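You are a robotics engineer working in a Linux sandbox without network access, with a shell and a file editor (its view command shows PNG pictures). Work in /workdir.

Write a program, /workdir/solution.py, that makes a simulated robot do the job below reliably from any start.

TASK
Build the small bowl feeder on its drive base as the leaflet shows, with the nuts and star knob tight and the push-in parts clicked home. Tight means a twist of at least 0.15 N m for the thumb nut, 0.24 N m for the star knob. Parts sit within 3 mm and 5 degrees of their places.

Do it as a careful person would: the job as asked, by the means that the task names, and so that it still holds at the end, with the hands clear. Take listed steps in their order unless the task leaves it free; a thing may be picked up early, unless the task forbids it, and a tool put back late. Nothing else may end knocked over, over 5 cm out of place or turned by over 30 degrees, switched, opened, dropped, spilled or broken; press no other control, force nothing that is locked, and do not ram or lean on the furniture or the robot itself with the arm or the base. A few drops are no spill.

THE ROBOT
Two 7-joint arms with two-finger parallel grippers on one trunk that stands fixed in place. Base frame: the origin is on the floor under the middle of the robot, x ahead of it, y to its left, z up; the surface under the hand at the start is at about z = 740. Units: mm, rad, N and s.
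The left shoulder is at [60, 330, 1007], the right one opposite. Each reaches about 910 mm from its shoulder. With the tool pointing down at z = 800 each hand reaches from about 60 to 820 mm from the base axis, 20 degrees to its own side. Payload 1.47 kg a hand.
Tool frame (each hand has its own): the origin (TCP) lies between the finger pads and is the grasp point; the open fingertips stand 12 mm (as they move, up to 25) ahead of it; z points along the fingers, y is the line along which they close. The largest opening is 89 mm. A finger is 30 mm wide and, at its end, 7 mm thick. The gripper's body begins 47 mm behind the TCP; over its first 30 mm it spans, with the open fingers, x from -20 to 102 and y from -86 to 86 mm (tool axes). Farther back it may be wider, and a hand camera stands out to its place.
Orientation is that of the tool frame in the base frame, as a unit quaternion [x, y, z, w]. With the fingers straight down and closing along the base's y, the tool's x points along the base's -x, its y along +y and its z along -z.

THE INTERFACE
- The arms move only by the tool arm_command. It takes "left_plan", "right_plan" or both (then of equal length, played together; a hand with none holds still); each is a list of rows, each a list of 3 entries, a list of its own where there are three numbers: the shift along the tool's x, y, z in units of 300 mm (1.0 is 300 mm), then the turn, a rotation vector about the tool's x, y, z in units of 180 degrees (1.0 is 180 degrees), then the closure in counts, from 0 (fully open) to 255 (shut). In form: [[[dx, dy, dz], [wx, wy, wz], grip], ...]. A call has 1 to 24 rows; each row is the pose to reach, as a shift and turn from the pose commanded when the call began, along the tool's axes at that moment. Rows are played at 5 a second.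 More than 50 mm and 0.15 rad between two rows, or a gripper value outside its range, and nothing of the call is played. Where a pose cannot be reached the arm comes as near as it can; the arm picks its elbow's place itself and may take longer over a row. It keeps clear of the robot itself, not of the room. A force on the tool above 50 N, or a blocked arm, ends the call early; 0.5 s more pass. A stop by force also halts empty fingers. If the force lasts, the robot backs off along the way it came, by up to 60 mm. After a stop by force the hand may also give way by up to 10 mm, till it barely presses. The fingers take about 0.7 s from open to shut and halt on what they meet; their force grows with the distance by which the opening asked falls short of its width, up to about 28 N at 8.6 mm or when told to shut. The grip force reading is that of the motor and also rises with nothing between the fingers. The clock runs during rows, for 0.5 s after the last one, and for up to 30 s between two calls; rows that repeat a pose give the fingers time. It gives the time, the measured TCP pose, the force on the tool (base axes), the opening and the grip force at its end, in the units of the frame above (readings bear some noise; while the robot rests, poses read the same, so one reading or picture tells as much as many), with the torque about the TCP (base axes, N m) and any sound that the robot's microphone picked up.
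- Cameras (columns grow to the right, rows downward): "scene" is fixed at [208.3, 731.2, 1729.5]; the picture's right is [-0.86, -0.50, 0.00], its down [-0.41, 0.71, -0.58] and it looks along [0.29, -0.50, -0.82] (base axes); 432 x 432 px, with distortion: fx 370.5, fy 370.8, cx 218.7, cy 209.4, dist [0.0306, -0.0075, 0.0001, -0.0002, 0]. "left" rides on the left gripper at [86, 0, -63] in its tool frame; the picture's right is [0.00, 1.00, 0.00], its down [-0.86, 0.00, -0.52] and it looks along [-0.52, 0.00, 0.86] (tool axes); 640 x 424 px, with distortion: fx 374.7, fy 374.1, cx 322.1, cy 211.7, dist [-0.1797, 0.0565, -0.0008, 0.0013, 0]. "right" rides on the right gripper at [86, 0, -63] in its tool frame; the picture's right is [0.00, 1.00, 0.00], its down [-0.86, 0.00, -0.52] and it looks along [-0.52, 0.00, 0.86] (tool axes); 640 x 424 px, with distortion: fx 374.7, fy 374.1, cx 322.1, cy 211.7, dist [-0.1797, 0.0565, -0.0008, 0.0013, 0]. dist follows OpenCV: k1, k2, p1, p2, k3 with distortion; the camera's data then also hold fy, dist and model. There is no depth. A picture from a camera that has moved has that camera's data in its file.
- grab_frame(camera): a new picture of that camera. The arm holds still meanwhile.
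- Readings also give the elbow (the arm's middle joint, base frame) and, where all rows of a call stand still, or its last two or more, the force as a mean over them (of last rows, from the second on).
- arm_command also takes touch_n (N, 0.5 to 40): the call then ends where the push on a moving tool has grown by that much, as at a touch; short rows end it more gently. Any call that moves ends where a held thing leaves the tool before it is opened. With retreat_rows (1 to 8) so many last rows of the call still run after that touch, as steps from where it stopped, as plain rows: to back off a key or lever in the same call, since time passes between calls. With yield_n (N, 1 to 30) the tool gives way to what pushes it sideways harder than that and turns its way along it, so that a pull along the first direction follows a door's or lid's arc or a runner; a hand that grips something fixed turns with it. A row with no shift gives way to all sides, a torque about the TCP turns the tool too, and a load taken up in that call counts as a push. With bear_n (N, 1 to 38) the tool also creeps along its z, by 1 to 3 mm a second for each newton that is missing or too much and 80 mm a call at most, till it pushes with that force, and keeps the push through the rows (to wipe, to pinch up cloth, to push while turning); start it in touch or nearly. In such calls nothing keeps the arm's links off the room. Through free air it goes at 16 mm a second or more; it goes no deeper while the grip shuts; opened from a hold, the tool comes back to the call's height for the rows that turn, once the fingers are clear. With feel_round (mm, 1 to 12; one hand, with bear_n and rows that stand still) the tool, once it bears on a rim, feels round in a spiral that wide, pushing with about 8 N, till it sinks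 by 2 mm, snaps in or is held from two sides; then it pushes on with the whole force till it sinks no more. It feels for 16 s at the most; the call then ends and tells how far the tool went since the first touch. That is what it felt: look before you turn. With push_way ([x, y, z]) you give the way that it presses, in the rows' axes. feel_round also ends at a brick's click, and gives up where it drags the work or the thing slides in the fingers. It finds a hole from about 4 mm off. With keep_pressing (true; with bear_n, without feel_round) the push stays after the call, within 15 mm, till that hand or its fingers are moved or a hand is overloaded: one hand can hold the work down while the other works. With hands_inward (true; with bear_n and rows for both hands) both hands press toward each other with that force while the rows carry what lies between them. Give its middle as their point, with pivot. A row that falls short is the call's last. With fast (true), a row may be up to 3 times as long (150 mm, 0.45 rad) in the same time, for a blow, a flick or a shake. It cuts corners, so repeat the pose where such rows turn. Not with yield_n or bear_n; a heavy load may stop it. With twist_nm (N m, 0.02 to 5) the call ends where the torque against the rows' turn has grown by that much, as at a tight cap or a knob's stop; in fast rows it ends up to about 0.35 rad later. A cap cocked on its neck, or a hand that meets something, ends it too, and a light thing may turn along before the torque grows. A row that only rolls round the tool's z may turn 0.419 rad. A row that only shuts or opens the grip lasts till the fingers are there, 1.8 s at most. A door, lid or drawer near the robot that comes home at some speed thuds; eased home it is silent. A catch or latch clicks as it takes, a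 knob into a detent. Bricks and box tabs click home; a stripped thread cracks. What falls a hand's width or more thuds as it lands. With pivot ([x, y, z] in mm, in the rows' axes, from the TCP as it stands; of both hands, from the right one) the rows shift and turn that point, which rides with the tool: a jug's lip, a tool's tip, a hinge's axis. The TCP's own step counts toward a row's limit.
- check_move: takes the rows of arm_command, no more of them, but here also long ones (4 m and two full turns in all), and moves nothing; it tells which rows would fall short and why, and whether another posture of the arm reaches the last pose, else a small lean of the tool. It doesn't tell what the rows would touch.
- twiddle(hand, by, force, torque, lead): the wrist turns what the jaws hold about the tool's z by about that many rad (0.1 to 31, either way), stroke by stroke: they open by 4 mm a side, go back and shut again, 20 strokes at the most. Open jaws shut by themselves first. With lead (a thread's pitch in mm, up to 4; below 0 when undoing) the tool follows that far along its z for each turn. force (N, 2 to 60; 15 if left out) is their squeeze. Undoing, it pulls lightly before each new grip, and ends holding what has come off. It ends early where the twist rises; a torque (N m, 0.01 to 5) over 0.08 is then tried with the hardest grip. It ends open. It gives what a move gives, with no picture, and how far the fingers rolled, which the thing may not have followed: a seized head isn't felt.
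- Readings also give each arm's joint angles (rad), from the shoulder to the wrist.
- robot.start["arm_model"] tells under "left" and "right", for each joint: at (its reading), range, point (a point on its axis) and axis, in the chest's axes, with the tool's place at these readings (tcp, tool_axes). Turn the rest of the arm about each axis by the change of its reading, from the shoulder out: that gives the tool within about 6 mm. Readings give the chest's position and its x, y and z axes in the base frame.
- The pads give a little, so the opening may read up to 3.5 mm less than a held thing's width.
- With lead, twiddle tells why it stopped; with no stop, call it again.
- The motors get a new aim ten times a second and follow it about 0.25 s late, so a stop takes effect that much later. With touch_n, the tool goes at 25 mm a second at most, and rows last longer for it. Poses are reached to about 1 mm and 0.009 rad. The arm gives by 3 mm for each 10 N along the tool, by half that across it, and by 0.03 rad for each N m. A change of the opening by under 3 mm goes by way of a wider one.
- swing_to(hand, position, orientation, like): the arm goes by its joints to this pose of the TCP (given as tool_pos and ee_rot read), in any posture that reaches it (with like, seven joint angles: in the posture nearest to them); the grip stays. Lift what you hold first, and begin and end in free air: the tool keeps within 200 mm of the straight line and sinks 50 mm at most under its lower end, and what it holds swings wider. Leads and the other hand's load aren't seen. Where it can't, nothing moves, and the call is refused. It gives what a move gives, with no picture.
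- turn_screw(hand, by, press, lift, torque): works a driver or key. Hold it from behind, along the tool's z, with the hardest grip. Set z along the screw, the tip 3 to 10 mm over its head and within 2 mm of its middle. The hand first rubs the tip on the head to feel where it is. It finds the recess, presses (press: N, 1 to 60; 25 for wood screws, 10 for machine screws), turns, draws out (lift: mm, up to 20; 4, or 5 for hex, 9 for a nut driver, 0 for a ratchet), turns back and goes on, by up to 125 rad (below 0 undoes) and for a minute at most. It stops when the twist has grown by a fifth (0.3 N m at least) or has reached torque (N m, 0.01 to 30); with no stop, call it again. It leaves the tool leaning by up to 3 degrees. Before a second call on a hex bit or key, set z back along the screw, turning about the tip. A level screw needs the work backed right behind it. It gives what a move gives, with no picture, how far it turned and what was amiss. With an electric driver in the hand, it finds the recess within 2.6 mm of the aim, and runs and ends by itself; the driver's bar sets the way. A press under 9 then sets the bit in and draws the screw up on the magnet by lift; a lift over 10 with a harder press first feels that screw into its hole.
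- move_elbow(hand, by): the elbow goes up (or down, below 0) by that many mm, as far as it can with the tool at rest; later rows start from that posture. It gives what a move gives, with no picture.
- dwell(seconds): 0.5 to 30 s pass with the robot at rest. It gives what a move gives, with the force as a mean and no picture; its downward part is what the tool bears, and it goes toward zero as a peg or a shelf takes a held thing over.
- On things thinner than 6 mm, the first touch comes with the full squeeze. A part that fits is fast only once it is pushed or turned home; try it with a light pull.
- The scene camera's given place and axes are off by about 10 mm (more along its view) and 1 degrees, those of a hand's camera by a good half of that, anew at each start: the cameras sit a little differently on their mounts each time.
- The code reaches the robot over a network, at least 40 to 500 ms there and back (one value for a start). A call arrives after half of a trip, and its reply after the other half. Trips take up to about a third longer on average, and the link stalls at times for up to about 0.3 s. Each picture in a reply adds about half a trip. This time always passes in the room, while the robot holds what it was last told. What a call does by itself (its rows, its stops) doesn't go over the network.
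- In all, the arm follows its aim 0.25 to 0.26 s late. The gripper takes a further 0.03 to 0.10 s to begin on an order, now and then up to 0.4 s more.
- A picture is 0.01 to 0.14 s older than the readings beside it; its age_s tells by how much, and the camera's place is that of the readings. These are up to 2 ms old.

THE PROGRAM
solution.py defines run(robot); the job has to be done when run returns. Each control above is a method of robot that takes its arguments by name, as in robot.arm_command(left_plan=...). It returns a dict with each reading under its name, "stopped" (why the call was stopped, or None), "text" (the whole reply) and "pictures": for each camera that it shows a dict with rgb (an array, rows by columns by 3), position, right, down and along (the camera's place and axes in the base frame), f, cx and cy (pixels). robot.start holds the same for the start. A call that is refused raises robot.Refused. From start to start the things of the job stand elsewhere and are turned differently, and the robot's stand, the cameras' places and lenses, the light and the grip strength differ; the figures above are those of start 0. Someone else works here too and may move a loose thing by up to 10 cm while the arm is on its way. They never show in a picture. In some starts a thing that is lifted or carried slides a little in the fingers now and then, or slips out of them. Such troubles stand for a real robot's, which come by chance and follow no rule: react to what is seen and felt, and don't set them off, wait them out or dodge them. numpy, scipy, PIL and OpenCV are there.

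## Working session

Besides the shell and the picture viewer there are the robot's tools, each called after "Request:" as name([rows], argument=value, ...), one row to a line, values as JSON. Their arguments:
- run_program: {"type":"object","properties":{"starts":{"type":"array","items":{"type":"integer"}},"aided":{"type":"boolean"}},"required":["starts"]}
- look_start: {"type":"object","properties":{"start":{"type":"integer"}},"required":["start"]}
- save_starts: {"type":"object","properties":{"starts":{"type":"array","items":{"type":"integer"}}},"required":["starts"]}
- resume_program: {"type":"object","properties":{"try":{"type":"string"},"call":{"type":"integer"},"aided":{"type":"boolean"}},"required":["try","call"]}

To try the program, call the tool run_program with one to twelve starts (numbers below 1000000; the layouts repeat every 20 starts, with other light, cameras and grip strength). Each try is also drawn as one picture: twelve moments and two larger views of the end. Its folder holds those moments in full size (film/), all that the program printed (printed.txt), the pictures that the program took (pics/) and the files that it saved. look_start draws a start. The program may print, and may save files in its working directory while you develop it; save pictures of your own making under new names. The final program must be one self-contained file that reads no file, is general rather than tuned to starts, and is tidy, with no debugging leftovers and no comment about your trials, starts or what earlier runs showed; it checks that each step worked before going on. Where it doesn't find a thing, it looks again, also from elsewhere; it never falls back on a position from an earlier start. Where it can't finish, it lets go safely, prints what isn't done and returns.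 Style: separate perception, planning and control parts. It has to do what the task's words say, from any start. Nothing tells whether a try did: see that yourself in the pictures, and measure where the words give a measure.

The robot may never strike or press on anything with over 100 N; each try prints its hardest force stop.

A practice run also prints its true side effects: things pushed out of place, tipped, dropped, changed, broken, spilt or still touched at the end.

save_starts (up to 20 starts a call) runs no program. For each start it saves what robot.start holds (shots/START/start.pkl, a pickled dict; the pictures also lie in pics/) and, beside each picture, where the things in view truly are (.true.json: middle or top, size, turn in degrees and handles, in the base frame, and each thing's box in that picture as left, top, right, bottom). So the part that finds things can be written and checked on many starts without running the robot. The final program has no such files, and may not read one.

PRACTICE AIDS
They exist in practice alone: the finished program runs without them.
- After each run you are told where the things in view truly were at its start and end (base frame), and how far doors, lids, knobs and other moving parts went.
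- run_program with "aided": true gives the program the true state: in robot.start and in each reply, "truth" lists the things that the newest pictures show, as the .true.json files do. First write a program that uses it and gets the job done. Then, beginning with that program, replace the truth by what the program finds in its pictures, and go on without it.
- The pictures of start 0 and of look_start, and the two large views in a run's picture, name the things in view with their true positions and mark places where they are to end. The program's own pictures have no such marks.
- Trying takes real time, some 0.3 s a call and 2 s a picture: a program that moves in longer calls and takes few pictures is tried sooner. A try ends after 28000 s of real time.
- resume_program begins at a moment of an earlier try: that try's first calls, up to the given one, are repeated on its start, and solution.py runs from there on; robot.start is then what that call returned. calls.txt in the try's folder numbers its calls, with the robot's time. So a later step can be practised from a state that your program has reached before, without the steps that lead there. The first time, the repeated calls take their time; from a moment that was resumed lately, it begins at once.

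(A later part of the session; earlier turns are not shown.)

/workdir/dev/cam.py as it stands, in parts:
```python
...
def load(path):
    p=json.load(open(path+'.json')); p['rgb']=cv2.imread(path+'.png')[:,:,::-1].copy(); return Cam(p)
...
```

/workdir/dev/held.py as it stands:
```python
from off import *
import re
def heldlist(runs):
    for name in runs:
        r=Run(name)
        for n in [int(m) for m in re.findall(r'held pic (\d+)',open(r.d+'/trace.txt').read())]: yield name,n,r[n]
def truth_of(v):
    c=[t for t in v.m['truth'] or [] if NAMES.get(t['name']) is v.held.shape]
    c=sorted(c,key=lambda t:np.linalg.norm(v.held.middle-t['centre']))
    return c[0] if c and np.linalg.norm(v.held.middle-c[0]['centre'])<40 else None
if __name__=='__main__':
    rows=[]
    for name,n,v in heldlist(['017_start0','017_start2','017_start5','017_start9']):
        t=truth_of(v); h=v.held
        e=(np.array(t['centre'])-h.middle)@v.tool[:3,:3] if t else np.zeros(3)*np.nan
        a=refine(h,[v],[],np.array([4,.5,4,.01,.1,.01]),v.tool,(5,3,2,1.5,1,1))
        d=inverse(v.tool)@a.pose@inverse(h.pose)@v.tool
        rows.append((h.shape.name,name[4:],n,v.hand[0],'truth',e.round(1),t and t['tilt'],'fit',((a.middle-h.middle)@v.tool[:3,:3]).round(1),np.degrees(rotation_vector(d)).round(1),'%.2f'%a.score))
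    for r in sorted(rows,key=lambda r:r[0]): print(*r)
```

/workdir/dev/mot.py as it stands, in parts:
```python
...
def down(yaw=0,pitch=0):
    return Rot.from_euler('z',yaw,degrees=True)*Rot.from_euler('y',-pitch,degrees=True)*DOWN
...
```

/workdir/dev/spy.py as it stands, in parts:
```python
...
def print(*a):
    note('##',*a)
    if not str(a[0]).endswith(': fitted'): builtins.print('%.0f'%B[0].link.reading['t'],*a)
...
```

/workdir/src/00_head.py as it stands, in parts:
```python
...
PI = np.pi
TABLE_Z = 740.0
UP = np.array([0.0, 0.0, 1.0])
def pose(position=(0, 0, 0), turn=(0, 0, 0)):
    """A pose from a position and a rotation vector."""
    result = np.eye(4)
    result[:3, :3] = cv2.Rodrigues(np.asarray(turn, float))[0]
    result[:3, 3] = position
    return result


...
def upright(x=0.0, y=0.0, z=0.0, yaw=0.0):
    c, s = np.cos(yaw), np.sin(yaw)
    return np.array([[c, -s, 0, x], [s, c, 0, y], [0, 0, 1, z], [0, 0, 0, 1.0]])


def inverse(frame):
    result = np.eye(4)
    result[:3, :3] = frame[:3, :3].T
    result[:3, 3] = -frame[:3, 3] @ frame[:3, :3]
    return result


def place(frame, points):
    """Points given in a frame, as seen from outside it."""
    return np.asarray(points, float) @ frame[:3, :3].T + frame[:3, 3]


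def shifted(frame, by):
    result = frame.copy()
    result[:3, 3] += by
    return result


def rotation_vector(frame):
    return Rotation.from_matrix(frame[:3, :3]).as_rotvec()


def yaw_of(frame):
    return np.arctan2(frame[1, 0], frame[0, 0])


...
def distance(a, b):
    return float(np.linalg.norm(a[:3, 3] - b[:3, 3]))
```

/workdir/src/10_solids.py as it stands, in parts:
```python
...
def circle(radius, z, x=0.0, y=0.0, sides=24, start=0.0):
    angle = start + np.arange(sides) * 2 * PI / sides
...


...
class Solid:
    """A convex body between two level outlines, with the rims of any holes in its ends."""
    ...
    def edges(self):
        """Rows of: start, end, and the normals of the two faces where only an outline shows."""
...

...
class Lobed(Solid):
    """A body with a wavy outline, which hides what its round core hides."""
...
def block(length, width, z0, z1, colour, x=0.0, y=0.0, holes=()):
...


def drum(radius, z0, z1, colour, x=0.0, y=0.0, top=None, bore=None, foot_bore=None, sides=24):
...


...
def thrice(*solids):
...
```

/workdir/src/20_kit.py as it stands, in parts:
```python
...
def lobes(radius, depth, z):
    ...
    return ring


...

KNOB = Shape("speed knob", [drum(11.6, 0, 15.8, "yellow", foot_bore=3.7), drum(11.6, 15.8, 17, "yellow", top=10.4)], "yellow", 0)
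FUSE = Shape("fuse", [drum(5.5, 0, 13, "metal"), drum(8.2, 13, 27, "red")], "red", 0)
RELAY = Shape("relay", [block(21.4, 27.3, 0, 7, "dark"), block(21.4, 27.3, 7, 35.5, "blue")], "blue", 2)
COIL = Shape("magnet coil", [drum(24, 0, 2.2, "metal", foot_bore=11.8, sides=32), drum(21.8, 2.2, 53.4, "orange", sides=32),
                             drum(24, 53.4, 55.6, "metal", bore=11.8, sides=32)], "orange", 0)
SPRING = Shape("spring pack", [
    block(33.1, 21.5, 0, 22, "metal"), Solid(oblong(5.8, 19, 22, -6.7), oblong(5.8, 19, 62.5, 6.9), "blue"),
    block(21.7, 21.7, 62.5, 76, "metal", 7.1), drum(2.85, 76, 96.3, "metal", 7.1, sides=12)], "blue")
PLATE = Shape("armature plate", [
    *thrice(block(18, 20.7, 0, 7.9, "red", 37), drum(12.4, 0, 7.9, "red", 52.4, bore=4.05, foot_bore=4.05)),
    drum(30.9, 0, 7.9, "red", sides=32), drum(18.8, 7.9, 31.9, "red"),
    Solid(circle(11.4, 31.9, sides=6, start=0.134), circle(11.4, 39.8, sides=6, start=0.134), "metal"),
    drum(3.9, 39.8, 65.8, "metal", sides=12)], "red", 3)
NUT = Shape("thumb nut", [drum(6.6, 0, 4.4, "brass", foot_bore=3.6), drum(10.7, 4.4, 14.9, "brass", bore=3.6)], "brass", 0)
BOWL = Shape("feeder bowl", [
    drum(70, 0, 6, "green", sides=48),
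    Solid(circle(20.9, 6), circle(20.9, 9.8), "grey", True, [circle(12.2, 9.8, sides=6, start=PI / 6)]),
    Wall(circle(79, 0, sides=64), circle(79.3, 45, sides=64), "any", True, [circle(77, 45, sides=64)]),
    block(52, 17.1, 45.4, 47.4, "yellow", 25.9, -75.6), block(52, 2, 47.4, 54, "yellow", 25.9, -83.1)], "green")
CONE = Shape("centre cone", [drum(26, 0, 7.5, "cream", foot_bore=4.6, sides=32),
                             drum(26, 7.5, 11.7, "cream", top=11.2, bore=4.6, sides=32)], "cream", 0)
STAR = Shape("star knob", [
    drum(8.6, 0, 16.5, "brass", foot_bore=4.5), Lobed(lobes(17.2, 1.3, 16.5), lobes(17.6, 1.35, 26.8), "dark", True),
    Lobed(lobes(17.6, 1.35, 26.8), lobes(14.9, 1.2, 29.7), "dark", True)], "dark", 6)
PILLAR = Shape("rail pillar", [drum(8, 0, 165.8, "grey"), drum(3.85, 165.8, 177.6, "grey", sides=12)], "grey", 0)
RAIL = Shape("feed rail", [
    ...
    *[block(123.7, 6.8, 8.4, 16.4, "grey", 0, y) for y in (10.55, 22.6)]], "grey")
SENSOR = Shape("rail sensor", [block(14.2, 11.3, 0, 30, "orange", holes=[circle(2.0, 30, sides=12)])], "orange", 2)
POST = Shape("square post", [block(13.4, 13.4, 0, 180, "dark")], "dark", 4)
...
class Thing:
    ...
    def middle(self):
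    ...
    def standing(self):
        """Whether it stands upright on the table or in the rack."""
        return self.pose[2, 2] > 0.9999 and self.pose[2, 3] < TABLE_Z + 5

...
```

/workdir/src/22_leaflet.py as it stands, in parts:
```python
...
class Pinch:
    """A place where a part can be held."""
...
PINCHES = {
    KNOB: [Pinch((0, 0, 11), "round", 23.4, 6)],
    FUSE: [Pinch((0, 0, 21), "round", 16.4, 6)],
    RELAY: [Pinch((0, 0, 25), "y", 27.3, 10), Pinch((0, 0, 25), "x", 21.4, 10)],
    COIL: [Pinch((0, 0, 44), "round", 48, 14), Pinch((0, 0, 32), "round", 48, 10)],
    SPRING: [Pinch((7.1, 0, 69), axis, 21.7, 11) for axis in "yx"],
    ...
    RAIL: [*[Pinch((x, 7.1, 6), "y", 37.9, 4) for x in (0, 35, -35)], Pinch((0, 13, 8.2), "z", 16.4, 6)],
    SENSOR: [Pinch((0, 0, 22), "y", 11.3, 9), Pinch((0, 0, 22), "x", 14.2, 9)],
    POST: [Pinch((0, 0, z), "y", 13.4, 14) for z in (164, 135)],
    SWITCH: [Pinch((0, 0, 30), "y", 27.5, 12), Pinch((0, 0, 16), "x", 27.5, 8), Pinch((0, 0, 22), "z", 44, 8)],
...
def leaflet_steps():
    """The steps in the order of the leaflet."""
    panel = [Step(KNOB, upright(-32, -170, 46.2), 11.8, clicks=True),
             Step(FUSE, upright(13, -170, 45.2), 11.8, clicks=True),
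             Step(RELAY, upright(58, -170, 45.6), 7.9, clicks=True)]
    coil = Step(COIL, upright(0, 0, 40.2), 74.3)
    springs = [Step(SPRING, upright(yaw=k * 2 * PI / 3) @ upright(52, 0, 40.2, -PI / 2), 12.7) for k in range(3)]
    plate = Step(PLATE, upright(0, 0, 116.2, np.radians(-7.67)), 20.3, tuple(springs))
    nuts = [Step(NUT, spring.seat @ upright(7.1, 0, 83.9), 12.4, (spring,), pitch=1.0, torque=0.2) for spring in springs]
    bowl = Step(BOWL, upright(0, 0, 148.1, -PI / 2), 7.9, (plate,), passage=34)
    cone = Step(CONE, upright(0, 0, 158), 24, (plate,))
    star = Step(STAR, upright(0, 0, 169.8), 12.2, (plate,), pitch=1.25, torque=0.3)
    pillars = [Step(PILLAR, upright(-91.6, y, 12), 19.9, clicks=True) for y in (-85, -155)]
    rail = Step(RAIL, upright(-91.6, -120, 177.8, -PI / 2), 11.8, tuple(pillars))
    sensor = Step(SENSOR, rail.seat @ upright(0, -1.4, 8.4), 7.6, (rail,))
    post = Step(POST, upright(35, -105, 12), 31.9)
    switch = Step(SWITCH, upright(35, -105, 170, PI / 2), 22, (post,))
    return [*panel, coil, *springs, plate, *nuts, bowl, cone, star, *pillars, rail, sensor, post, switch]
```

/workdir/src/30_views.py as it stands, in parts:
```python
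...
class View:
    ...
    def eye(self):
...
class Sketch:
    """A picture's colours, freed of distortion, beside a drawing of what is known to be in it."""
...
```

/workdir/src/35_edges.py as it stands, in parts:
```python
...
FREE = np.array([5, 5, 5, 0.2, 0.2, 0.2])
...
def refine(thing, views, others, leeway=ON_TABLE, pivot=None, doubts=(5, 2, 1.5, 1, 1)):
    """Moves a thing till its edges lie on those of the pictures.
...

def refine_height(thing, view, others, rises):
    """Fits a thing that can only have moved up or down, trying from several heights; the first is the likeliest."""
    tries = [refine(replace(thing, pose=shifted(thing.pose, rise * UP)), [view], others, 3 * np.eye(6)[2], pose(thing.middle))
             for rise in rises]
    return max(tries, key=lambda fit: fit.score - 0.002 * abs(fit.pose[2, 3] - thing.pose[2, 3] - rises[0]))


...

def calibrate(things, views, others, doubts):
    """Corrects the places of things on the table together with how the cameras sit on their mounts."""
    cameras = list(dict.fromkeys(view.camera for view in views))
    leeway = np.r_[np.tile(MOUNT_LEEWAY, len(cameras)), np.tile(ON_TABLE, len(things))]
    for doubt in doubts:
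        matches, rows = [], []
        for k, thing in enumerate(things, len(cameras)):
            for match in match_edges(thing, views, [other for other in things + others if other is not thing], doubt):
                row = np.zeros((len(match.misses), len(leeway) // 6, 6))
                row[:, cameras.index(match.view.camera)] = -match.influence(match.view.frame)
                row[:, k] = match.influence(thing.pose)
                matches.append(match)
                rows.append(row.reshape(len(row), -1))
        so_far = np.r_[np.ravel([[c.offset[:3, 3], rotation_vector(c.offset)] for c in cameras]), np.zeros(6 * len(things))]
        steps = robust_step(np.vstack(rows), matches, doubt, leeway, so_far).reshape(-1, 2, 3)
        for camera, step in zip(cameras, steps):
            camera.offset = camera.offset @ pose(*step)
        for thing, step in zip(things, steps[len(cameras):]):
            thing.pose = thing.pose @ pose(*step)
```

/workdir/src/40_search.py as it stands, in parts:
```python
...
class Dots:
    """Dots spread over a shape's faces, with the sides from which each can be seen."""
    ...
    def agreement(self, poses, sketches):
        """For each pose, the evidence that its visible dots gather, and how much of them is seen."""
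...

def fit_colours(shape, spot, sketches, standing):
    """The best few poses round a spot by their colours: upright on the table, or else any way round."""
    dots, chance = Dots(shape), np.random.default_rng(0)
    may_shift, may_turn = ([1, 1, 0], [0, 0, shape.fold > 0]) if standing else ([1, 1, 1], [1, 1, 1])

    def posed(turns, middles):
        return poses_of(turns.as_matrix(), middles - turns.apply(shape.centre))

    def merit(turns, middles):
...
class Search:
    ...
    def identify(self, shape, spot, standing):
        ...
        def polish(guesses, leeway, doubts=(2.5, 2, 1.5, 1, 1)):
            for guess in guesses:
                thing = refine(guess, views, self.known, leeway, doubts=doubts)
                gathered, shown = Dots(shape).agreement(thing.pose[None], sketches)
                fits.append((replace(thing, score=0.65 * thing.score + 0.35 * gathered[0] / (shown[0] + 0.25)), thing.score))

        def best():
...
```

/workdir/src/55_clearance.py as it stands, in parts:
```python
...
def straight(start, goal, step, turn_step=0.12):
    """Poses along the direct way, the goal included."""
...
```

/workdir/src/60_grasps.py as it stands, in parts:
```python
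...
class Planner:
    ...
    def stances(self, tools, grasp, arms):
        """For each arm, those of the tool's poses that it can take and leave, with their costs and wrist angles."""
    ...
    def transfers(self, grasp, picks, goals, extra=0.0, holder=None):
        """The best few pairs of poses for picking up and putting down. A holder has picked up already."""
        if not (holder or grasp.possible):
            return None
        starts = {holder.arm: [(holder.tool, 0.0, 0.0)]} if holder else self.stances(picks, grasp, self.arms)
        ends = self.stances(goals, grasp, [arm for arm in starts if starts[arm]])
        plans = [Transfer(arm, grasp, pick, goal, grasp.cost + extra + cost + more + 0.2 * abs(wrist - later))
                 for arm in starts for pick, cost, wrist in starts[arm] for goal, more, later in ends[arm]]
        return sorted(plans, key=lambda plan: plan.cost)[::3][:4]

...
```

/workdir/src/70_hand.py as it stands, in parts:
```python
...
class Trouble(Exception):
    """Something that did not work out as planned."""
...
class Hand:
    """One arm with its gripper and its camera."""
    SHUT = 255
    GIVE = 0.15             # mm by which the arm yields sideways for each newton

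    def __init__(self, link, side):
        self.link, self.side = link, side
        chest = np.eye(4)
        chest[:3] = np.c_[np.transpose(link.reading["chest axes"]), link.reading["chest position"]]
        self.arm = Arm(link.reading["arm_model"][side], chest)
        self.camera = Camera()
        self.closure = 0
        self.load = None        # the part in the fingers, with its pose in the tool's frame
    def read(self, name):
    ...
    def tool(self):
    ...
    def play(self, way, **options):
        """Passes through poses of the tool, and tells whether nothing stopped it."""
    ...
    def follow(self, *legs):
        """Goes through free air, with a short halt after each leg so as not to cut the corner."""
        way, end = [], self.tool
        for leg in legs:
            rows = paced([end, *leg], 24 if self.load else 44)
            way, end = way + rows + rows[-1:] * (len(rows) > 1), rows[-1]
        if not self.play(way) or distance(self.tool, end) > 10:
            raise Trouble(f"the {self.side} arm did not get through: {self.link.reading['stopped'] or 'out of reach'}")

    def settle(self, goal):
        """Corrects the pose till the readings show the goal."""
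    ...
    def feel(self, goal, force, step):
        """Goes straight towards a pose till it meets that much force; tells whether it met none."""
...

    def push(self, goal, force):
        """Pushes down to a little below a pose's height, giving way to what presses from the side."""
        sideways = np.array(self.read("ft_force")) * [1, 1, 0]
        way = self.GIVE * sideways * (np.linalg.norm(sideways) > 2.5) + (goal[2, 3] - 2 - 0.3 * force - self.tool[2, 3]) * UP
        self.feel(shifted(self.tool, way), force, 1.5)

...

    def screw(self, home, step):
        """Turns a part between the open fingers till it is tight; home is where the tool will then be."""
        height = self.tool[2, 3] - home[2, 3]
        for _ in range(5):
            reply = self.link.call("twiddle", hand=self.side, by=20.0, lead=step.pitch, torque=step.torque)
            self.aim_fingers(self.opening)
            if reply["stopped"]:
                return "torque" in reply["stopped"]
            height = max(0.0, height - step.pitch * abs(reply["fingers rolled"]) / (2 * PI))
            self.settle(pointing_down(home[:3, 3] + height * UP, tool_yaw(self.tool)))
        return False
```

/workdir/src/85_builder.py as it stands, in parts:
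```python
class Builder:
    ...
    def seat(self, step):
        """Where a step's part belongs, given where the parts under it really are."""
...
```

```bash
cd /workdir && cp -r src /tmp/src017 && python - <<'E'
import re
def sub(f,a,b,n=1):
    p='src/'+f; s=open(p).read(); assert s.count(a)>=1,(f,a); 
    if n==1: assert s.count(a)==1,(f,a,s.count(a))
    open(p,'w').write(s.replace(a,b))
K='20_kit.py'
sub(K,'[drum(11.6, 0, 15.8, "yellow", foot_bore=3.7), drum(11.6, 15.8, 17, "yellow", top=10.4)]','[drum(11.7, 0, 15.8, "yellow", foot_bore=3.7), drum(11.7, 15.8, 17, "yellow", top=10.8)]')
sub(K,'[drum(5.5, 0, 13, "metal"), drum(8.2, 13, 27, "red")]','[drum(5.9, 0, 13.3, "metal"), drum(8.35, 13.3, 27, "red", top=7.6)]')
sub(K,'[block(21.4, 27.3, 0, 7, "dark"), block(21.4, 27.3, 7, 35.5, "blue")]','[block(21.6, 27.5, 0, 8, "dark"), block(21.6, 27.5, 8, 35.3, "blue")]')
sub(K,'''[drum(24, 0, 2.2, "metal", foot_bore=11.8, sides=32), drum(21.8, 2.2, 53.4, "orange", sides=32),
                             drum(24, 53.4, 55.6, "metal", bore=11.8, sides=32)]''','''[drum(24.1, 0, 2, "metal", foot_bore=11.8, sides=32), drum(22, 2, 54, "orange", sides=32),
                             drum(24.1, 54, 55.6, "metal", bore=11.8, sides=32)]''')
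sub(K,'block(33.1, 21.5, 0, 22','block(32.8, 21.5, 0, 22')
sub(K,'''*thrice(block(18, 20.7, 0, 7.9, "red", 37), drum(12.4, 0, 7.9, "red", 52.4, bore=4.05, foot_bore=4.05)),
    drum(30.9, 0, 7.9, "red", sides=32), drum(18.8, 7.9, 31.9, "red"),
    Solid(circle(11.4, 31.9, sides=6, start=0.134), circle(11.4, 39.8, sides=6, start=0.134), "metal"),
    drum(3.9, 39.8, 65.8''','''*thrice(block(18, 20.7, 0, 7.7, "red", 37), drum(12.4, 0, 7.7, "red", 52.5, bore=4.05, foot_bore=4.05)),
    drum(31.1, 0, 7.7, "red", sides=32), drum(19, 7.7, 31.8, "red"),
    Solid(circle(11.4, 31.8, sides=6, start=0.134), circle(11.4, 39.7, sides=6, start=0.134), "metal"),
    drum(3.9, 39.7, 65.8''')
sub(K,'drum(10.7, 4.4, 14.9, "brass", bore=3.6)','drum(10.65, 4.4, 15, "brass", bore=3.9)')
sub(K,'''[drum(26, 0, 7.5, "cream", foot_bore=4.6, sides=32),
                             drum(26, 7.5, 11.7, "cream", top=11.2,''','''[drum(26.1, 0, 7.3, "cream", foot_bore=4.6, sides=32),
                             drum(26.1, 7.3, 11.5, "cream", top=11.6,''')
sub(K,'drum(8.6, 0, 16.5, "brass", foot_bore=4.5), Lobed(lobes(17.2, 1.3, 16.5), lobes(17.6','drum(9, 0, 17.3, "brass", foot_bore=4.5), Lobed(lobes(17.6, 1.3, 17.3), lobes(17.6')
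sub(K,'[drum(8, 0, 165.8, "grey"), drum(3.85, 165.8, 177.6,','[drum(7.9, 0, 165.4, "grey"), drum(3.85, 165.4, 177.6,')
sub(K,'block(14.2, 11.3, 0, 30, "orange", holes=[circle(2.0, 30, sides=12)])','block(15.4, 11.5, 0, 29.8, "orange", holes=[circle(2.0, 29.8, sides=12)])')
L='22_leaflet.py'
sub(L,'"y", 27.3, 10), Pinch((0, 0, 25), "x", 21.4, 10)','"y", 28, 10), Pinch((0, 0, 25), "x", 22, 10)')
sub(L,'"y", 11.3, 9), Pinch((0, 0, 22), "x", 14.2, 9)','"y", 12, 9), Pinch((0, 0, 22), "x", 16, 9)')
sub(L,'"y", 13.4, 14)','"y", 14, 14)')
sub(L,'upright(-32, -170, 46.2), 11.8','upright(-32, -170, 46), 12.3')
sub(L,'upright(13, -170, 45.2), 11.8','upright(13, -170, 45), 12.2')
sub(L,'upright(58, -170, 45.6), 7.9','upright(58, -170, 46), 9.1')
sub(L,'upright(0, 0, 40.2), 74.3','upright(0, 0, 40), 74.5')
sub(L,'upright(52, 0, 40.2, -PI / 2), 12.7','upright(52, 0, 40, -PI / 2), 14')
sub(L,'upright(0, 0, 116.2, np.radians(-7.67)), 20.3','upright(0, 0, 116, np.radians(-7.67)), 21.5')
sub(L,'upright(7.1, 0, 83.9), 12.4','upright(7.1, 0, 84), 13.2')
sub(L,'148.1, -PI / 2), 7.9','148, -PI / 2), 8')
sub(L,'upright(0, 0, 169.8), 12.2','upright(0, 0, 170), 12.5')
sub(L,'177.8, -PI / 2), 11.8','177.1, -PI / 2), 12.5')
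sub(L,'upright(0, -1.4, 8.4), 7.6, (rail,))','upright(0, -1.4, 8.2), 9.5, (rail,), clicks=True)')
sub(L,'upright(35, -105, 12), 31.9','upright(35, -105, 12), 31.5')
G='60_grasps.py'
sub(G,'''        ends = self.stances(goals, grasp, [arm for arm in starts if starts[arm]])
''','''        if not any(starts.values()):
            return None
        ends = self.stances(goals, grasp, [arm for arm in starts if starts[arm]])
''')
sub(G,'''"""The best few pairs of poses for picking up and putting down. A holder has picked up already."""''','''"""The best few pairs of poses for picking up and putting down, or None if it cannot be picked up so.

        A holder has picked up already."""''')
E
for r in 017_start0 017_start2 017_start5; do grep -h "pick \|feel\|  height\|inspect" runs/$r/trace.txt | awk '/pick /{nm=$4" "$5; printf "\n%s:",nm} /feel [0-9]/{ if (nm !~ /relay/) {gsub(/[\[\]]/," "); printf " %s@%s",$4,$7}} /height/{h=$NF} /inspect/{printf " |%s",h}' | grep -v "^relay" | cut -c1-170; done | sort | grep -v ":$"
```

```text
armature plate: 3@-0.7 8@-0.7 |0.43
armature plate: 3@0.3 8@0.2 |0.34
armature plate: 3@0.4 8@0.4 |0.47
armature plate: 3@22.3 3@22.3 3@22.4 3@22.4 3@22.7 3@22.4 3@22.6 3@22.5 3@22.6 3@22.5 3@22.3 3@22.3 3@22.5 3@22.4 3@22.5 3@22.7 2.5@-114.4
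armature plate: 5@-115.6 3@0.8 8@0.8 |0.46
armature plate: 5@-115.7 3@21.8 3@21.7 3@21.6 3@21.5 3@21.4 3@21.7 3@21.5 3@21.5 3@21.4 3@21.4 3@21.3 3@21.5 3@21.4 3@21.4 3@21.5 3@21.4 2.5@-115.6
centre cone: 3@12.1 3@0.2 8@0.1 |0.36
centre cone: 3@12.5 3@0.6 8@0.6 |0.46
centre cone: 3@9.9 3@-0.1 8@-0.1 |0.61
feed rail: 3@-0.8 8@-0.8 |0.69
feed rail: 3@1.6 8@-1.5 |0.66
feeder bowl: 3@11.4 3@0.4 8@-0.7 |0.46
feeder bowl: 3@11.5 3@10.1 3@10.2 3@10.1 3@9.5 3@2.1 8@0.7 |0.42
feeder bowl: 3@13.3 3@0.4 8@-0.2 |0.39
fuse [: 3@7.3 8@4.6 12@0.8 |0.44 3@1. |0.60
fuse [: 3@9.1 5@6.7 8@5.9 12@3.7 16@1.2 |0.48 3@1.1 |0.49
fuse [: 3@9.9 5@8.4 8@7.7 12@4.9 16@2.1 |0.38
level switch: 3@0.1 8@0.2 |0.36
level switch: 3@0.2 8@0.2 |0.33
magnet coil: 3@11.4 3@0.4 8@0.3 |0.57
magnet coil: 3@11.7 3@0.9 8@0.8 |0.43
magnet coil: 3@12.1 3@8. 8@0.3 |0.37
rail pillar: 3@-0. |0.60
rail pillar: 3@0.7 |0.71
rail pillar: 3@1.4 8@0.4 |0.49
rail pillar: 3@1.5 8@0.4 |0.54
rail pillar: 3@1.7 8@0.6 |0.58
rail pillar: 3@18.9 3@2.1 8@0.9 |0.50
rail sensor: 3@-0.3 8@-0.3 |0.68
rail sensor: 3@0.1 8@-0.3 |0.38
rail sensor: 3@2.8 8@2.6 12@2.5 16@2.4 20@2.3
rail sensor: 3@4.1 5@-0.8 8@-0.8 |0.45
rail sensor: 3@8.9 3@9.1 3@8.8 3@8.6 3@2.2 8@2.2 12@2.2 16@2.2 20@2.9 |0.25
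speed knob: 3@1.1 |0.52
speed knob: 3@10.9 3@12. 3@11.4 3@10.7 5@0.6 |0.59
speed knob: 3@11.6 3@12.9 3@11.6 3@11.5 3@12.2 3@13.1 3@13. 3@12.3 3@2.3 8@0.9 |0.59
spring pack: 3@-0.2 8@-0.2 |0.55
spring pack: 3@0. 8@-0.1 |0.53
spring pack: 3@0.1 8@0.3 |0.63
spring pack: 3@0.2 8@0.2 |0.63
spring pack: 3@11.4 5@11.3 3@11.3 5@-0.4 8@-0.4 |0.61
spring pack: 3@11.9 3@11.9 3@12. 3@5.9 8@0. |0.65
spring pack: 3@12.6 3@14.1 3@1.9 8@1.2 |0.53
spring pack: 3@13.6 3@11.9 3@11.8 3@12. 3@12. 3@14.3 3@14.4 3@14.5 3@14.2 3@14.6 3@14.4 3@14.3 3@14.3 3@13.9 3@15.2 3@14.4 2.5@-37.7
spring pack: 3@14.1 3@14.3 3@14.1 3@14.4 3@14.2 3@14.2 3@14.3 3@14.3 3@4.5 8@1.2 |0.31
spring pack: 5@-39.6 3@-0. 8@-0.1 |0.69
square post: 3@11.4 3@1.8 8@1.5 12@1.4 16@-0.1
square post: 3@12. 3@0.1 8@0.2 |0.48
square post: 3@31.4 3@31.4 3@13. 3@0.7 8@0.7 |0.19
star knob: 3@6.9 |0.12 |0.13
star knob: 3@7.7 |0.16 |0.13
star knob: 3@8.2 |0.22 |0.16
thumb nut: 3@11.4 3@12.6 3@11.8 3@11.4 3@6.1 |0.24 |0.42
thumb nut: 3@11.8 3@12.1 3@11.8 3@6.2 |0.86 |0.63
thumb nut: 3@12. 3@13.5 3@12. 3@6.3 |0.64 |0.54
thumb nut: 3@5.6 |0.55 |0.59
thumb nut: 3@6.2 |0.57 |0.52
thumb nut: 3@6.2 |0.76 |0.57
thumb nut: 3@6.3 |0.65 |0.51
thumb nut: 3@6.3 |0.73 |0.75
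thumb nut: 3@6.4 |0.67 |0.56
```

```bash
cd /workdir && cat > /tmp/sub.py <<'E'
def sub(f,a,b):
    p='/workdir/'+(f if '/' in f else 'src/'+f); s=open(p).read(); assert s.count(a)==1,(f,a[:80],s.count(a))
    open(p,'w').write(s.replace(a,b))
def between(f,a,z,b):
    p='/workdir/'+(f if '/' in f else 'src/'+f); s=open(p).read(); assert s.count(a)==1,(f,a,s.count(a))
    i=s.index(a); j=s.index(z,i+1) if z else len(s)
    open(p,'w').write(s[:i]+b+s[j:])
E
cp /tmp/sub.py dev/sub.py; python - <<'E'
exec(open('/workdir/dev/sub.py').read())
H='70_hand.py'
sub(H,'''    GIVE = 0.15             # mm by which the arm yields sideways for each newton
''','''    GIVE = np.array([0.15, 0.15, 0.3])      # mm by which the arm yields for each newton
    HOPS = np.vstack([[0, 0, 0], circle(1.2, 0, sides=5), circle(2.5, 0, sides=7)])
''')
sub(H,'''        if not self.play(way) or distance(self.tool, end) > 10:
            raise''','''        through = self.play(way)
        if through and distance(self.tool, end) > 4:
            through = self.play(straight(self.tool, end, 20) + [end]) and distance(self.tool, end) < 10
        if not through:
            raise''')
between(H,'    def push(self','    def screw(','''    def give_way(self, least):
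        """Yields to the force on the tool, if it is over the least that matters."""
        force = np.array(self.read("ft_force"))
        if np.linalg.norm(force) > least:
            self.play([shifted(self.tool, self.GIVE * force)])

    def push(self, goal, force):
        """Pushes down to a little below a pose's height, giving way to what presses from the side."""
        sideways = np.array(self.read("ft_force")) * [1, 1, 0]
        down = min(0.0, goal[2, 3] - self.tool[2, 3]) - 2 - self.GIVE[2] * force
        self.feel(shifted(self.tool, self.GIVE * sideways * (np.linalg.norm(sideways) > 2) + down * UP), force, 1.5)
        self.give_way(6)

    def insert(self, seat, step):
        """Lowers the load into its seat; where it lands on the rim, tries again a little to the side."""
        goal, hover = seat @ inverse(self.load.pose), max(step.entry, step.passage) + 2.5

        def height():
            return self.tool[2, 3] - goal[2, 3]

        def entered():
            return self.link.latched and step.clicks or height() < step.entry - 3.5
        if not self.feel(shifted(goal, hover * UP), 3, 3.0):
            hover = max(hover, height() + 2.5)
        for hop in self.HOPS:
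            self.settle(shifted(goal, hop + hover * UP))
            if self.feel(shifted(goal, hop - 5 * UP), 3, 2.5) and not self.link.latched:
                raise Trouble(f"the {step.shape.name} met nothing in its seat")
            for force in (8, 12) if step.clicks else (5, 5):
                if not entered() and height() < step.entry - 0.3:
                    self.push(goal, force)
            if entered():
                break
            hover = max(step.entry, height()) + 2.5
            self.follow([shifted(self.tool, (hover - height()) * UP)])
        else:
            raise Trouble(f"the {step.shape.name} did not find its seat")
        for force in () if step.pitch else (8, 12, 16, 20):
            if self.link.latched if step.clicks else force > 8 and height() < 2.5:
                break
            self.push(goal, force)

    def press(self, goal):
        """Presses with shut fingertips, which stand just over a part, till it clicks or goes no deeper."""
        self.feel(shifted(goal, -2 * UP), 3, 3.0)
        for force in (12, 20, 30):
            self.push(goal, force)
            if self.link.latched:
                break

''')
E2='35_edges.py'
between(E2,'def refine_height','def calibrate','''def refine_height(thing, views, others, rises):
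    """Fits of a thing that can only have moved up or down, each from another height."""
    return [refine(replace(thing, pose=shifted(thing.pose, rise * UP)), views, others, 3 * np.eye(6)[2], pose(thing.middle))
            for rise in rises]


def refine_seated(thing, views, others):
    """Fits a part that rests in its seat, where it has a little play; a tall one may lean there."""
    lean = 0.02 * (thing.shape.height > 80)
    return refine(thing, views, others, np.array([1, 1, 0, lean, lean, 0.1 * (thing.shape.fold > 0)]), thing.pose)


def refine_placed(part, views, others, seat, spins):
    """Fits a part that has been put upright into its seat, though maybe not all the way, or spun by some angles."""
    height = part.pose[2, 3] - seat[2, 3]
    fits = [fit for spin in spins for fit in refine_height(
        replace(part, pose=upright(*seat[:3, 3], yaw_of(part.pose) + spin)), views, others, (height, 0, 6))]
    seen = max(fits, key=lambda fit: fit.score - 0.002 * abs(fit.pose[2, 3] - part.pose[2, 3]))
    if abs(seen.pose[2, 3] - seat[2, 3]) < 1.8:
        seen.pose[2, 3] = seat[2, 3]
    return refine_seated(seen, views, others)


def refine_askew(part, views, others):
    """Fits a part that may have come to sit askew."""
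    leans = [replace(part, pose=part.pose @ pose(turn=lean)) for lean in np.vstack([[0, 0, 0], circle(0.12, 0, sides=4)])]
    return max((refine(leaning, views, others, FREE / 2, doubts=(4, 2, 1.5, 1, 1)) for leaning in leans), key=lambda fit: fit.score)


''')
S='40_search.py'
sub(S,'''def fit_colours(shape''','''def with_colours(thing, sketches):
    """A fitted thing with a score that covers its colours as well as its edges."""
    gathered, shown = Dots(thing.shape).agreement(thing.pose[None], sketches)
    return replace(thing, score=0.65 * thing.score + 0.35 * gathered[0] / (shown[0] + 0.25))


def refine_held(load, view, sketch, sagging):
    """Fits a part in the fingers. It may have slid down; that it has also turned needs clear signs, unless it is held off its middle."""
    gripped = replace(load, pose=view.tool @ load.pose)
    slid = max((with_colours(fit, [sketch]) for fit in refine_height(gripped, [view], [], (0, -4, -8, -13, -18))
                if fit.pose[2, 3] < gripped.pose[2, 3] + 3), default=replace(gripped, score=0.0),
               key=lambda fit: fit.score - 0.003 * distance(fit.pose, gripped.pose))
    leeway, seen = np.array([3, 0.5, 3, 0.05 if sagging else 0.01, 0.12, 0.05 if sagging else 0.01]), slid
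    for start, doubts in itertools.product((slid, gripped), ((12, 8, 5, 3, 2, 1.5, 1, 1), (4, 3, 2, 1.5, 1, 1))):
        turned = refine(start, [view], [], leeway, view.tool, doubts)
        if load.shape.fold and PINCHES[load.shape][0].axis == "round":
            turned = refine(turned, [view], [], np.array([1, 1, 1, 0.01, 0.01, 0.15]), turned.pose, (8, 5, 3, 2, 1.5, 1, 1))
        turned = with_colours(turned, [sketch])
        if turned.score > max(seen.score, slid.score + 0.08 * (not sagging)):
            seen = turned
    if seen is slid and distance(slid.pose, gripped.pose) < 2:
        seen.pose = gripped.pose
    return replace(seen, pose=inverse(view.tool) @ seen.pose)


def fit_colours(shape''')
sub(S,'''                gathered, shown = Dots(shape).agreement(thing.pose[None], sketches)
                fits.append((replace(thing, score=0.65 * thing.score + 0.35 * gathered[0] / (shown[0] + 0.25)), thing.score))
''','''                fits.append((with_colours(thing, sketches), thing.score))
''')
sub('20_kit.py','''self.pose[2, 2] > 0.9999 and self.pose[2, 3] < TABLE_Z + 5''','''self.pose[2, 2] > 1 - 1e-7 and self.pose[2, 3] < TABLE_Z + 5''')
E
cat dev/lib.py | head -20
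cat > dev/held2.py <<'E'
from held import *
rows=[]
for name,n,v in heldlist(sys.argv[1].split(',')):
    t=truth_of(v); h=v.held
    e=(np.array(t['centre'])-h.middle)@v.tool[:3,:3] if t else np.zeros(3)*np.nan
    known=[k for k in v.things if not k.lost and not (k.shape is h.shape and not k.fitted and k is min([q for q in v.things if q.shape is h.shape and not q.fitted],key=lambda q:distance(q.pose,h.pose)))]
    t0=time.time(); a=refine_held(v.load,v,Sketch(v,v.m['table'],known),h.shape is BOWL)
    d=a.pose@inverse(v.load.pose)
    rows.append((h.shape.name[-8:],name[4:],n,'true',e.round(0),t and t['tilt'],'fit',(a.middle-v.load.middle).round(1),np.degrees(rotation_vector(d)).round(0),'%.2f'%a.score))
for r in sorted(rows,key=lambda r:r[0]):
    if r[0] in('der bowl',) or np.abs(r[7]).max()>0.1 or float(r[9])<0.25: print(*r)
print(len(rows),time.time()-t0)
for k in sorted({r[0] for r in rows}): print(k,np.percentile([float(r[9]) for r in rows if r[0]==k],[0,50,100]))
E
cd dev; OMP_NUM_THREADS=1 python held2.py 017_start0,017_start2,017_start5,017_start9
```

```text
import glob, sys, json, pickle, os, time
sys.path.insert(0,'/workdir/dev')
for _f in sorted(glob.glob('/workdir/src/*.py')): exec(compile(open(_f).read(),_f,'exec'))
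np.set_printoptions(precision=2,suppress=True,linewidth=200)
are post start2 133 true [ 2.  0. -0.] 0 fit [1.  0.7 0.7] [-0.  1.  0.] 0.45
der bowl start0 97 true [ 0. -1.  1.] 1 fit [ 0.8 -0.9  1. ] [ 1. -0. -0.] 0.42
der bowl start2 98 true [-0. -1.  1.] 1 fit [ 0.  -0.5  0.9] [ 1.  0. -0.] 0.37
der bowl start5 97 true [-0.  0.  2.] 1 fit [-0.5  1.   1.2] [-1.  0.  0.] 0.42
fuse start5 19 true [nan nan nan] None fit [-1.8  0.2  0.2] [-0. -2. -0.] 0.49
humb nut start5 90 true [ 0. -0. -0.] 16 fit [ 0.2  0.3 -1. ] [-0. -1. -0.] 0.73
humb nut start5 93 true [0. 0. 3.] 1 fit [-0.   0.   2.2] [0. 0. 0.] 0.57
ing pack start2 59 true [-3.  0.  1.] 0 fit [-4.   0.3  1.6] [-0. -1.  0.] 0.28
ing pack start2 62 true [-6. -0. 14.] 1 fit [-2.8 -0.4 12.2] [1. 6. 0.] 0.29
ing pack start2 63 true [-5. -0.  2.] 2 fit [-5.7  0.2  2.4] [-0. -2.  0.] 0.52
ing pack start5 57 true [-0.  0.  3.] 1 fit [-0.5  0.   2. ] [0. 0. 0.] 0.32
l pillar start5 107 true [-1. -0. -1.] 0 fit [0. 0. 0.] [ 0. -0. -0.] 0.06
l sensor start0 119 true [nan nan nan] None fit [-0. -0.  0.] [ 0. -0.  0.] 0.09
l sensor start0 121 true [nan nan nan] None fit [ 0. -0.  0.] [-0.  0. -0.] -0.00
l sensor start0 131 true [nan nan nan] None fit [0. 0. 0.] [-0. -0.  0.] 0.23
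net coil start5 48 true [-0. -0.  0.] 0 fit [-0.6  0.3 -0.1] [-0. -1.  0.] 0.45
re plate start2 72 true [-9. 21.  2.] 0 fit [0. 0. 0.] [-0. -0. -0.] 0.23
re plate start2 73 true [-9. 21.  2.] 0 fit [-1.6  0.   1.2] [-0. -0. -5.] 0.45
re plate start2 76 true [ 0. 24. 12.] 0 fit [-0.  -0.  11.9] [0. 0. 0.] 0.25
relay start0 23 true [nan nan nan] None fit [-1.3 -0.3  0.6] [ 0. -1.  0.] 0.50
relay start0 24 true [nan nan nan] None fit [-0.6 -0.1  1.9] [ 0. -2.  0.] 0.48
relay start0 27 true [nan nan nan] None fit [-0.3  0.   0.4] [ 0. -2.  0.] 0.55
relay start0 39 true [nan nan nan] None fit [-1.1 -0.1  0.2] [ 0. -1. -0.] 0.50
relay start0 40 true [nan nan nan] None fit [-1.1 -0.1  2.1] [ 0. -1.  0.] 0.53
relay start2 23 true [nan nan nan] None fit [0.  0.  4.4] [-0. -0.  0.] 0.38
relay start2 24 true [-1. -0.  1.] 0 fit [-1.8 -0.   2.2] [0. 3. 0.] 0.49
relay start2 35 true [-0.  0.  7.] 3 fit [-0.9  0.1  7.1] [0. 5. 0.] 0.56
relay start2 36 true [-0. -0.  2.] 1 fit [-1.   0.   1.5] [0. 3. 0.] 0.46
relay start2 39 true [-0.  0.  0.] 0 fit [-1.4  0.1  0.3] [-0. -2. -0.] 0.59
relay start2 42 true [ 0. -0.  8.] 12 fit [-1.8  0.1  9.8] [-0.  9. -0.] 0.63
relay start2 45 true [-0. -0. -1.] 0 fit [-0.8  0.6  0.3] [ 0. -2.  0.] 0.60
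relay start2 46 true [ 0. -0.  6.] 0 fit [-0.  -0.   5.7] [ 0. -0. -0.] 0.48
relay start5 22 true [nan nan nan] None fit [-0.8  0.1 -0.3] [-0. -1.  0.] 0.48
relay start5 27 true [nan nan nan] None fit [-0.6  0.1  1.5] [ 0. -1.  0.] 0.44
relay start5 30 true [nan nan nan] None fit [-1.6  0.4  0.2] [-0. -2.  0.] 0.52
relay start5 42 true [nan nan nan] None fit [-4.7  0.6  2.6] [ 0. -1. -0.] 0.58
relay start9 30 true [nan nan nan] None fit [ 0.3  0.5 -0.7] [ 0. -1.  0.] 0.53
relay start9 44 true [nan nan nan] None fit [-1.2  0.1 -0.6] [ 1. -0. -0.] 0.43
relay start9 45 true [nan nan nan] None fit [-1.5  0.1  2.4] [0. 0. 0.] 0.53
135 0.5054483413696289
are post [0.37 0.45 0.46]
der bowl [0.37 0.42 0.42]
eed knob [0.46 0.52 0.6 ]
eed rail [0.56 0.58 0.6 ]
fuse [0.39 0.43 0.49]
humb nut [0.46 0.61 0.73]
ing pack [0.28 0.37 0.52]
l pillar [0.06 0.33 0.5 ]
l sensor [0.   0.23 0.46]
l switch [0.39 0.48 0.56]
net coil [0.37 0.44 0.45]
re plate [0.23 0.33 0.45]
relay [0.3  0.46 0.63]
tar knob [0.25 0.3  0.43]
tre cone [0.48 0.5  0.56]
```

```bash
cd /workdir && python - <<'E'
exec(open('/workdir/dev/sub.py').read())
S='40_search.py'
between(S,'def refine_held','def fit_colours','''def refine_held(load, view, sketch, sagging):
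    """Fits a part in the fingers. It may have slid or turned there, but that takes clear signs unless it sags."""
    gripped = replace(load, pose=view.tool @ load.pose)

    def apart(a, b):
        return np.linalg.norm(place(a.pose, load.shape.corners) - place(b.pose, load.shape.corners), axis=1).max()
    slid = max((with_colours(fit, [sketch]) for fit in refine_height(gripped, [view], [], (0, -4, -8, -13, -18))
                if fit.pose[2, 3] < gripped.pose[2, 3] + 3), default=replace(gripped, score=0.0),
               key=lambda fit: fit.score - 0.003 * apart(fit, gripped))
    spins = (-0.16, -0.08, 0.08, 0.16) if load.shape.fold and PINCHES[load.shape][0].axis == "round" else ()
    leeway = np.array([3, 0.5, 3, 0.05 if sagging else 0.01, 0.12, 0.06 if sagging or spins else 0.01])
    pivot = upright(*view.tool[:3, 3], yaw_of(view.tool))
    turned = max((with_colours(refine(start, [view], [], leeway, pivot, doubts), [sketch])
                  for start in [gripped, slid] + [replace(slid, pose=slid.pose @ upright(yaw=spin)) for spin in spins]
                  for doubts in ((12, 8, 5, 3, 2, 1.5, 1, 1), (4, 3, 2, 1.5, 1, 1))), key=lambda fit: fit.score)
    if sagging or turned.score > slid.score + 0.08 and apart(turned, slid) > 3.5:
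        seen = max(turned, slid, key=lambda fit: fit.score)
    else:
        seen = slid if apart(slid, gripped) > 2 else replace(slid, pose=gripped.pose)
    return replace(seen, pose=inverse(view.tool) @ seen.pose)


''')
E
cd dev; OMP_NUM_THREADS=1 python held2.py 017_start0,017_start2,017_start5,017_start9 | head -24
```

```text
der bowl start0 97 true [ 0. -1.  1.] 1 fit [ 0.8 -0.9  1. ] [ 1. -0. -0.] 0.42
der bowl start2 98 true [-0. -1.  1.] 1 fit [ 0.  -0.5  0.9] [ 1.  0. -0.] 0.37
der bowl start5 97 true [-0.  0.  2.] 1 fit [-0.5  1.   1.2] [-1.  0.  0.] 0.42
humb nut start5 90 true [ 0. -0. -0.] 16 fit [-1.7 -0.   1. ] [-0.  0. -0.] 0.54
humb nut start5 93 true [0. 0. 3.] 1 fit [-0.   0.   2.2] [0. 0. 0.] 0.57
ing pack start2 59 true [-3.  0.  1.] 0 fit [-4.   0.3  1.6] [-0. -0.  0.] 0.28
ing pack start2 62 true [-6. -0. 14.] 1 fit [-2.8 -0.4 12.1] [1. 6. 0.] 0.29
ing pack start2 63 true [-5. -0.  2.] 2 fit [-5.7  0.2  2.4] [-0. -2.  0.] 0.52
ing pack start5 57 true [-0.  0.  3.] 1 fit [-0.5  0.   2. ] [0. 0. 0.] 0.32
l pillar start5 107 true [-1. -0. -1.] 0 fit [0. 0. 0.] [ 0. -0. -0.] 0.06
l sensor start0 119 true [nan nan nan] None fit [-0. -0.  0.] [ 0. -0.  0.] 0.09
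l sensor start0 121 true [nan nan nan] None fit [ 0. -0.  0.] [-0.  0. -0.] -0.00
l sensor start0 131 true [nan nan nan] None fit [0. 0. 0.] [-0. -0.  0.] 0.23
re plate start2 72 true [-9. 21.  2.] 0 fit [-1.5  0.   1.2] [-0. -0. -5.] 0.39
re plate start2 73 true [-9. 21.  2.] 0 fit [-1.5  0.   1.1] [-0. -0. -5.] 0.46
re plate start2 76 true [ 0. 24. 12.] 0 fit [-1.2  0.7 11.5] [-0. -0. -9.] 0.39
re plate start2 77 true [ 1. 23. -0.] 1 fit [-1.1  0.7 -0.1] [-0. -1. -9.] 0.46
relay start2 23 true [nan nan nan] None fit [0.  0.  4.4] [-0. -0.  0.] 0.38
relay start2 24 true [-1. -0.  1.] 0 fit [-1.8 -0.   2.2] [0. 3. 0.] 0.49
relay start2 35 true [-0.  0.  7.] 3 fit [-0.  0.  6.] [-0.  0.  0.] 0.46
relay start2 42 true [ 0. -0.  8.] 12 fit [-1.8  0.1  9.8] [-0.  9. -0.] 0.63
relay start2 46 true [ 0. -0.  6.] 0 fit [-0.  -0.   5.7] [ 0. -0. -0.] 0.48
relay start5 42 true [nan nan nan] None fit [-4.  -0.   2.3] [-0. -0. -0.] 0.46
135 0.921217679977417
```

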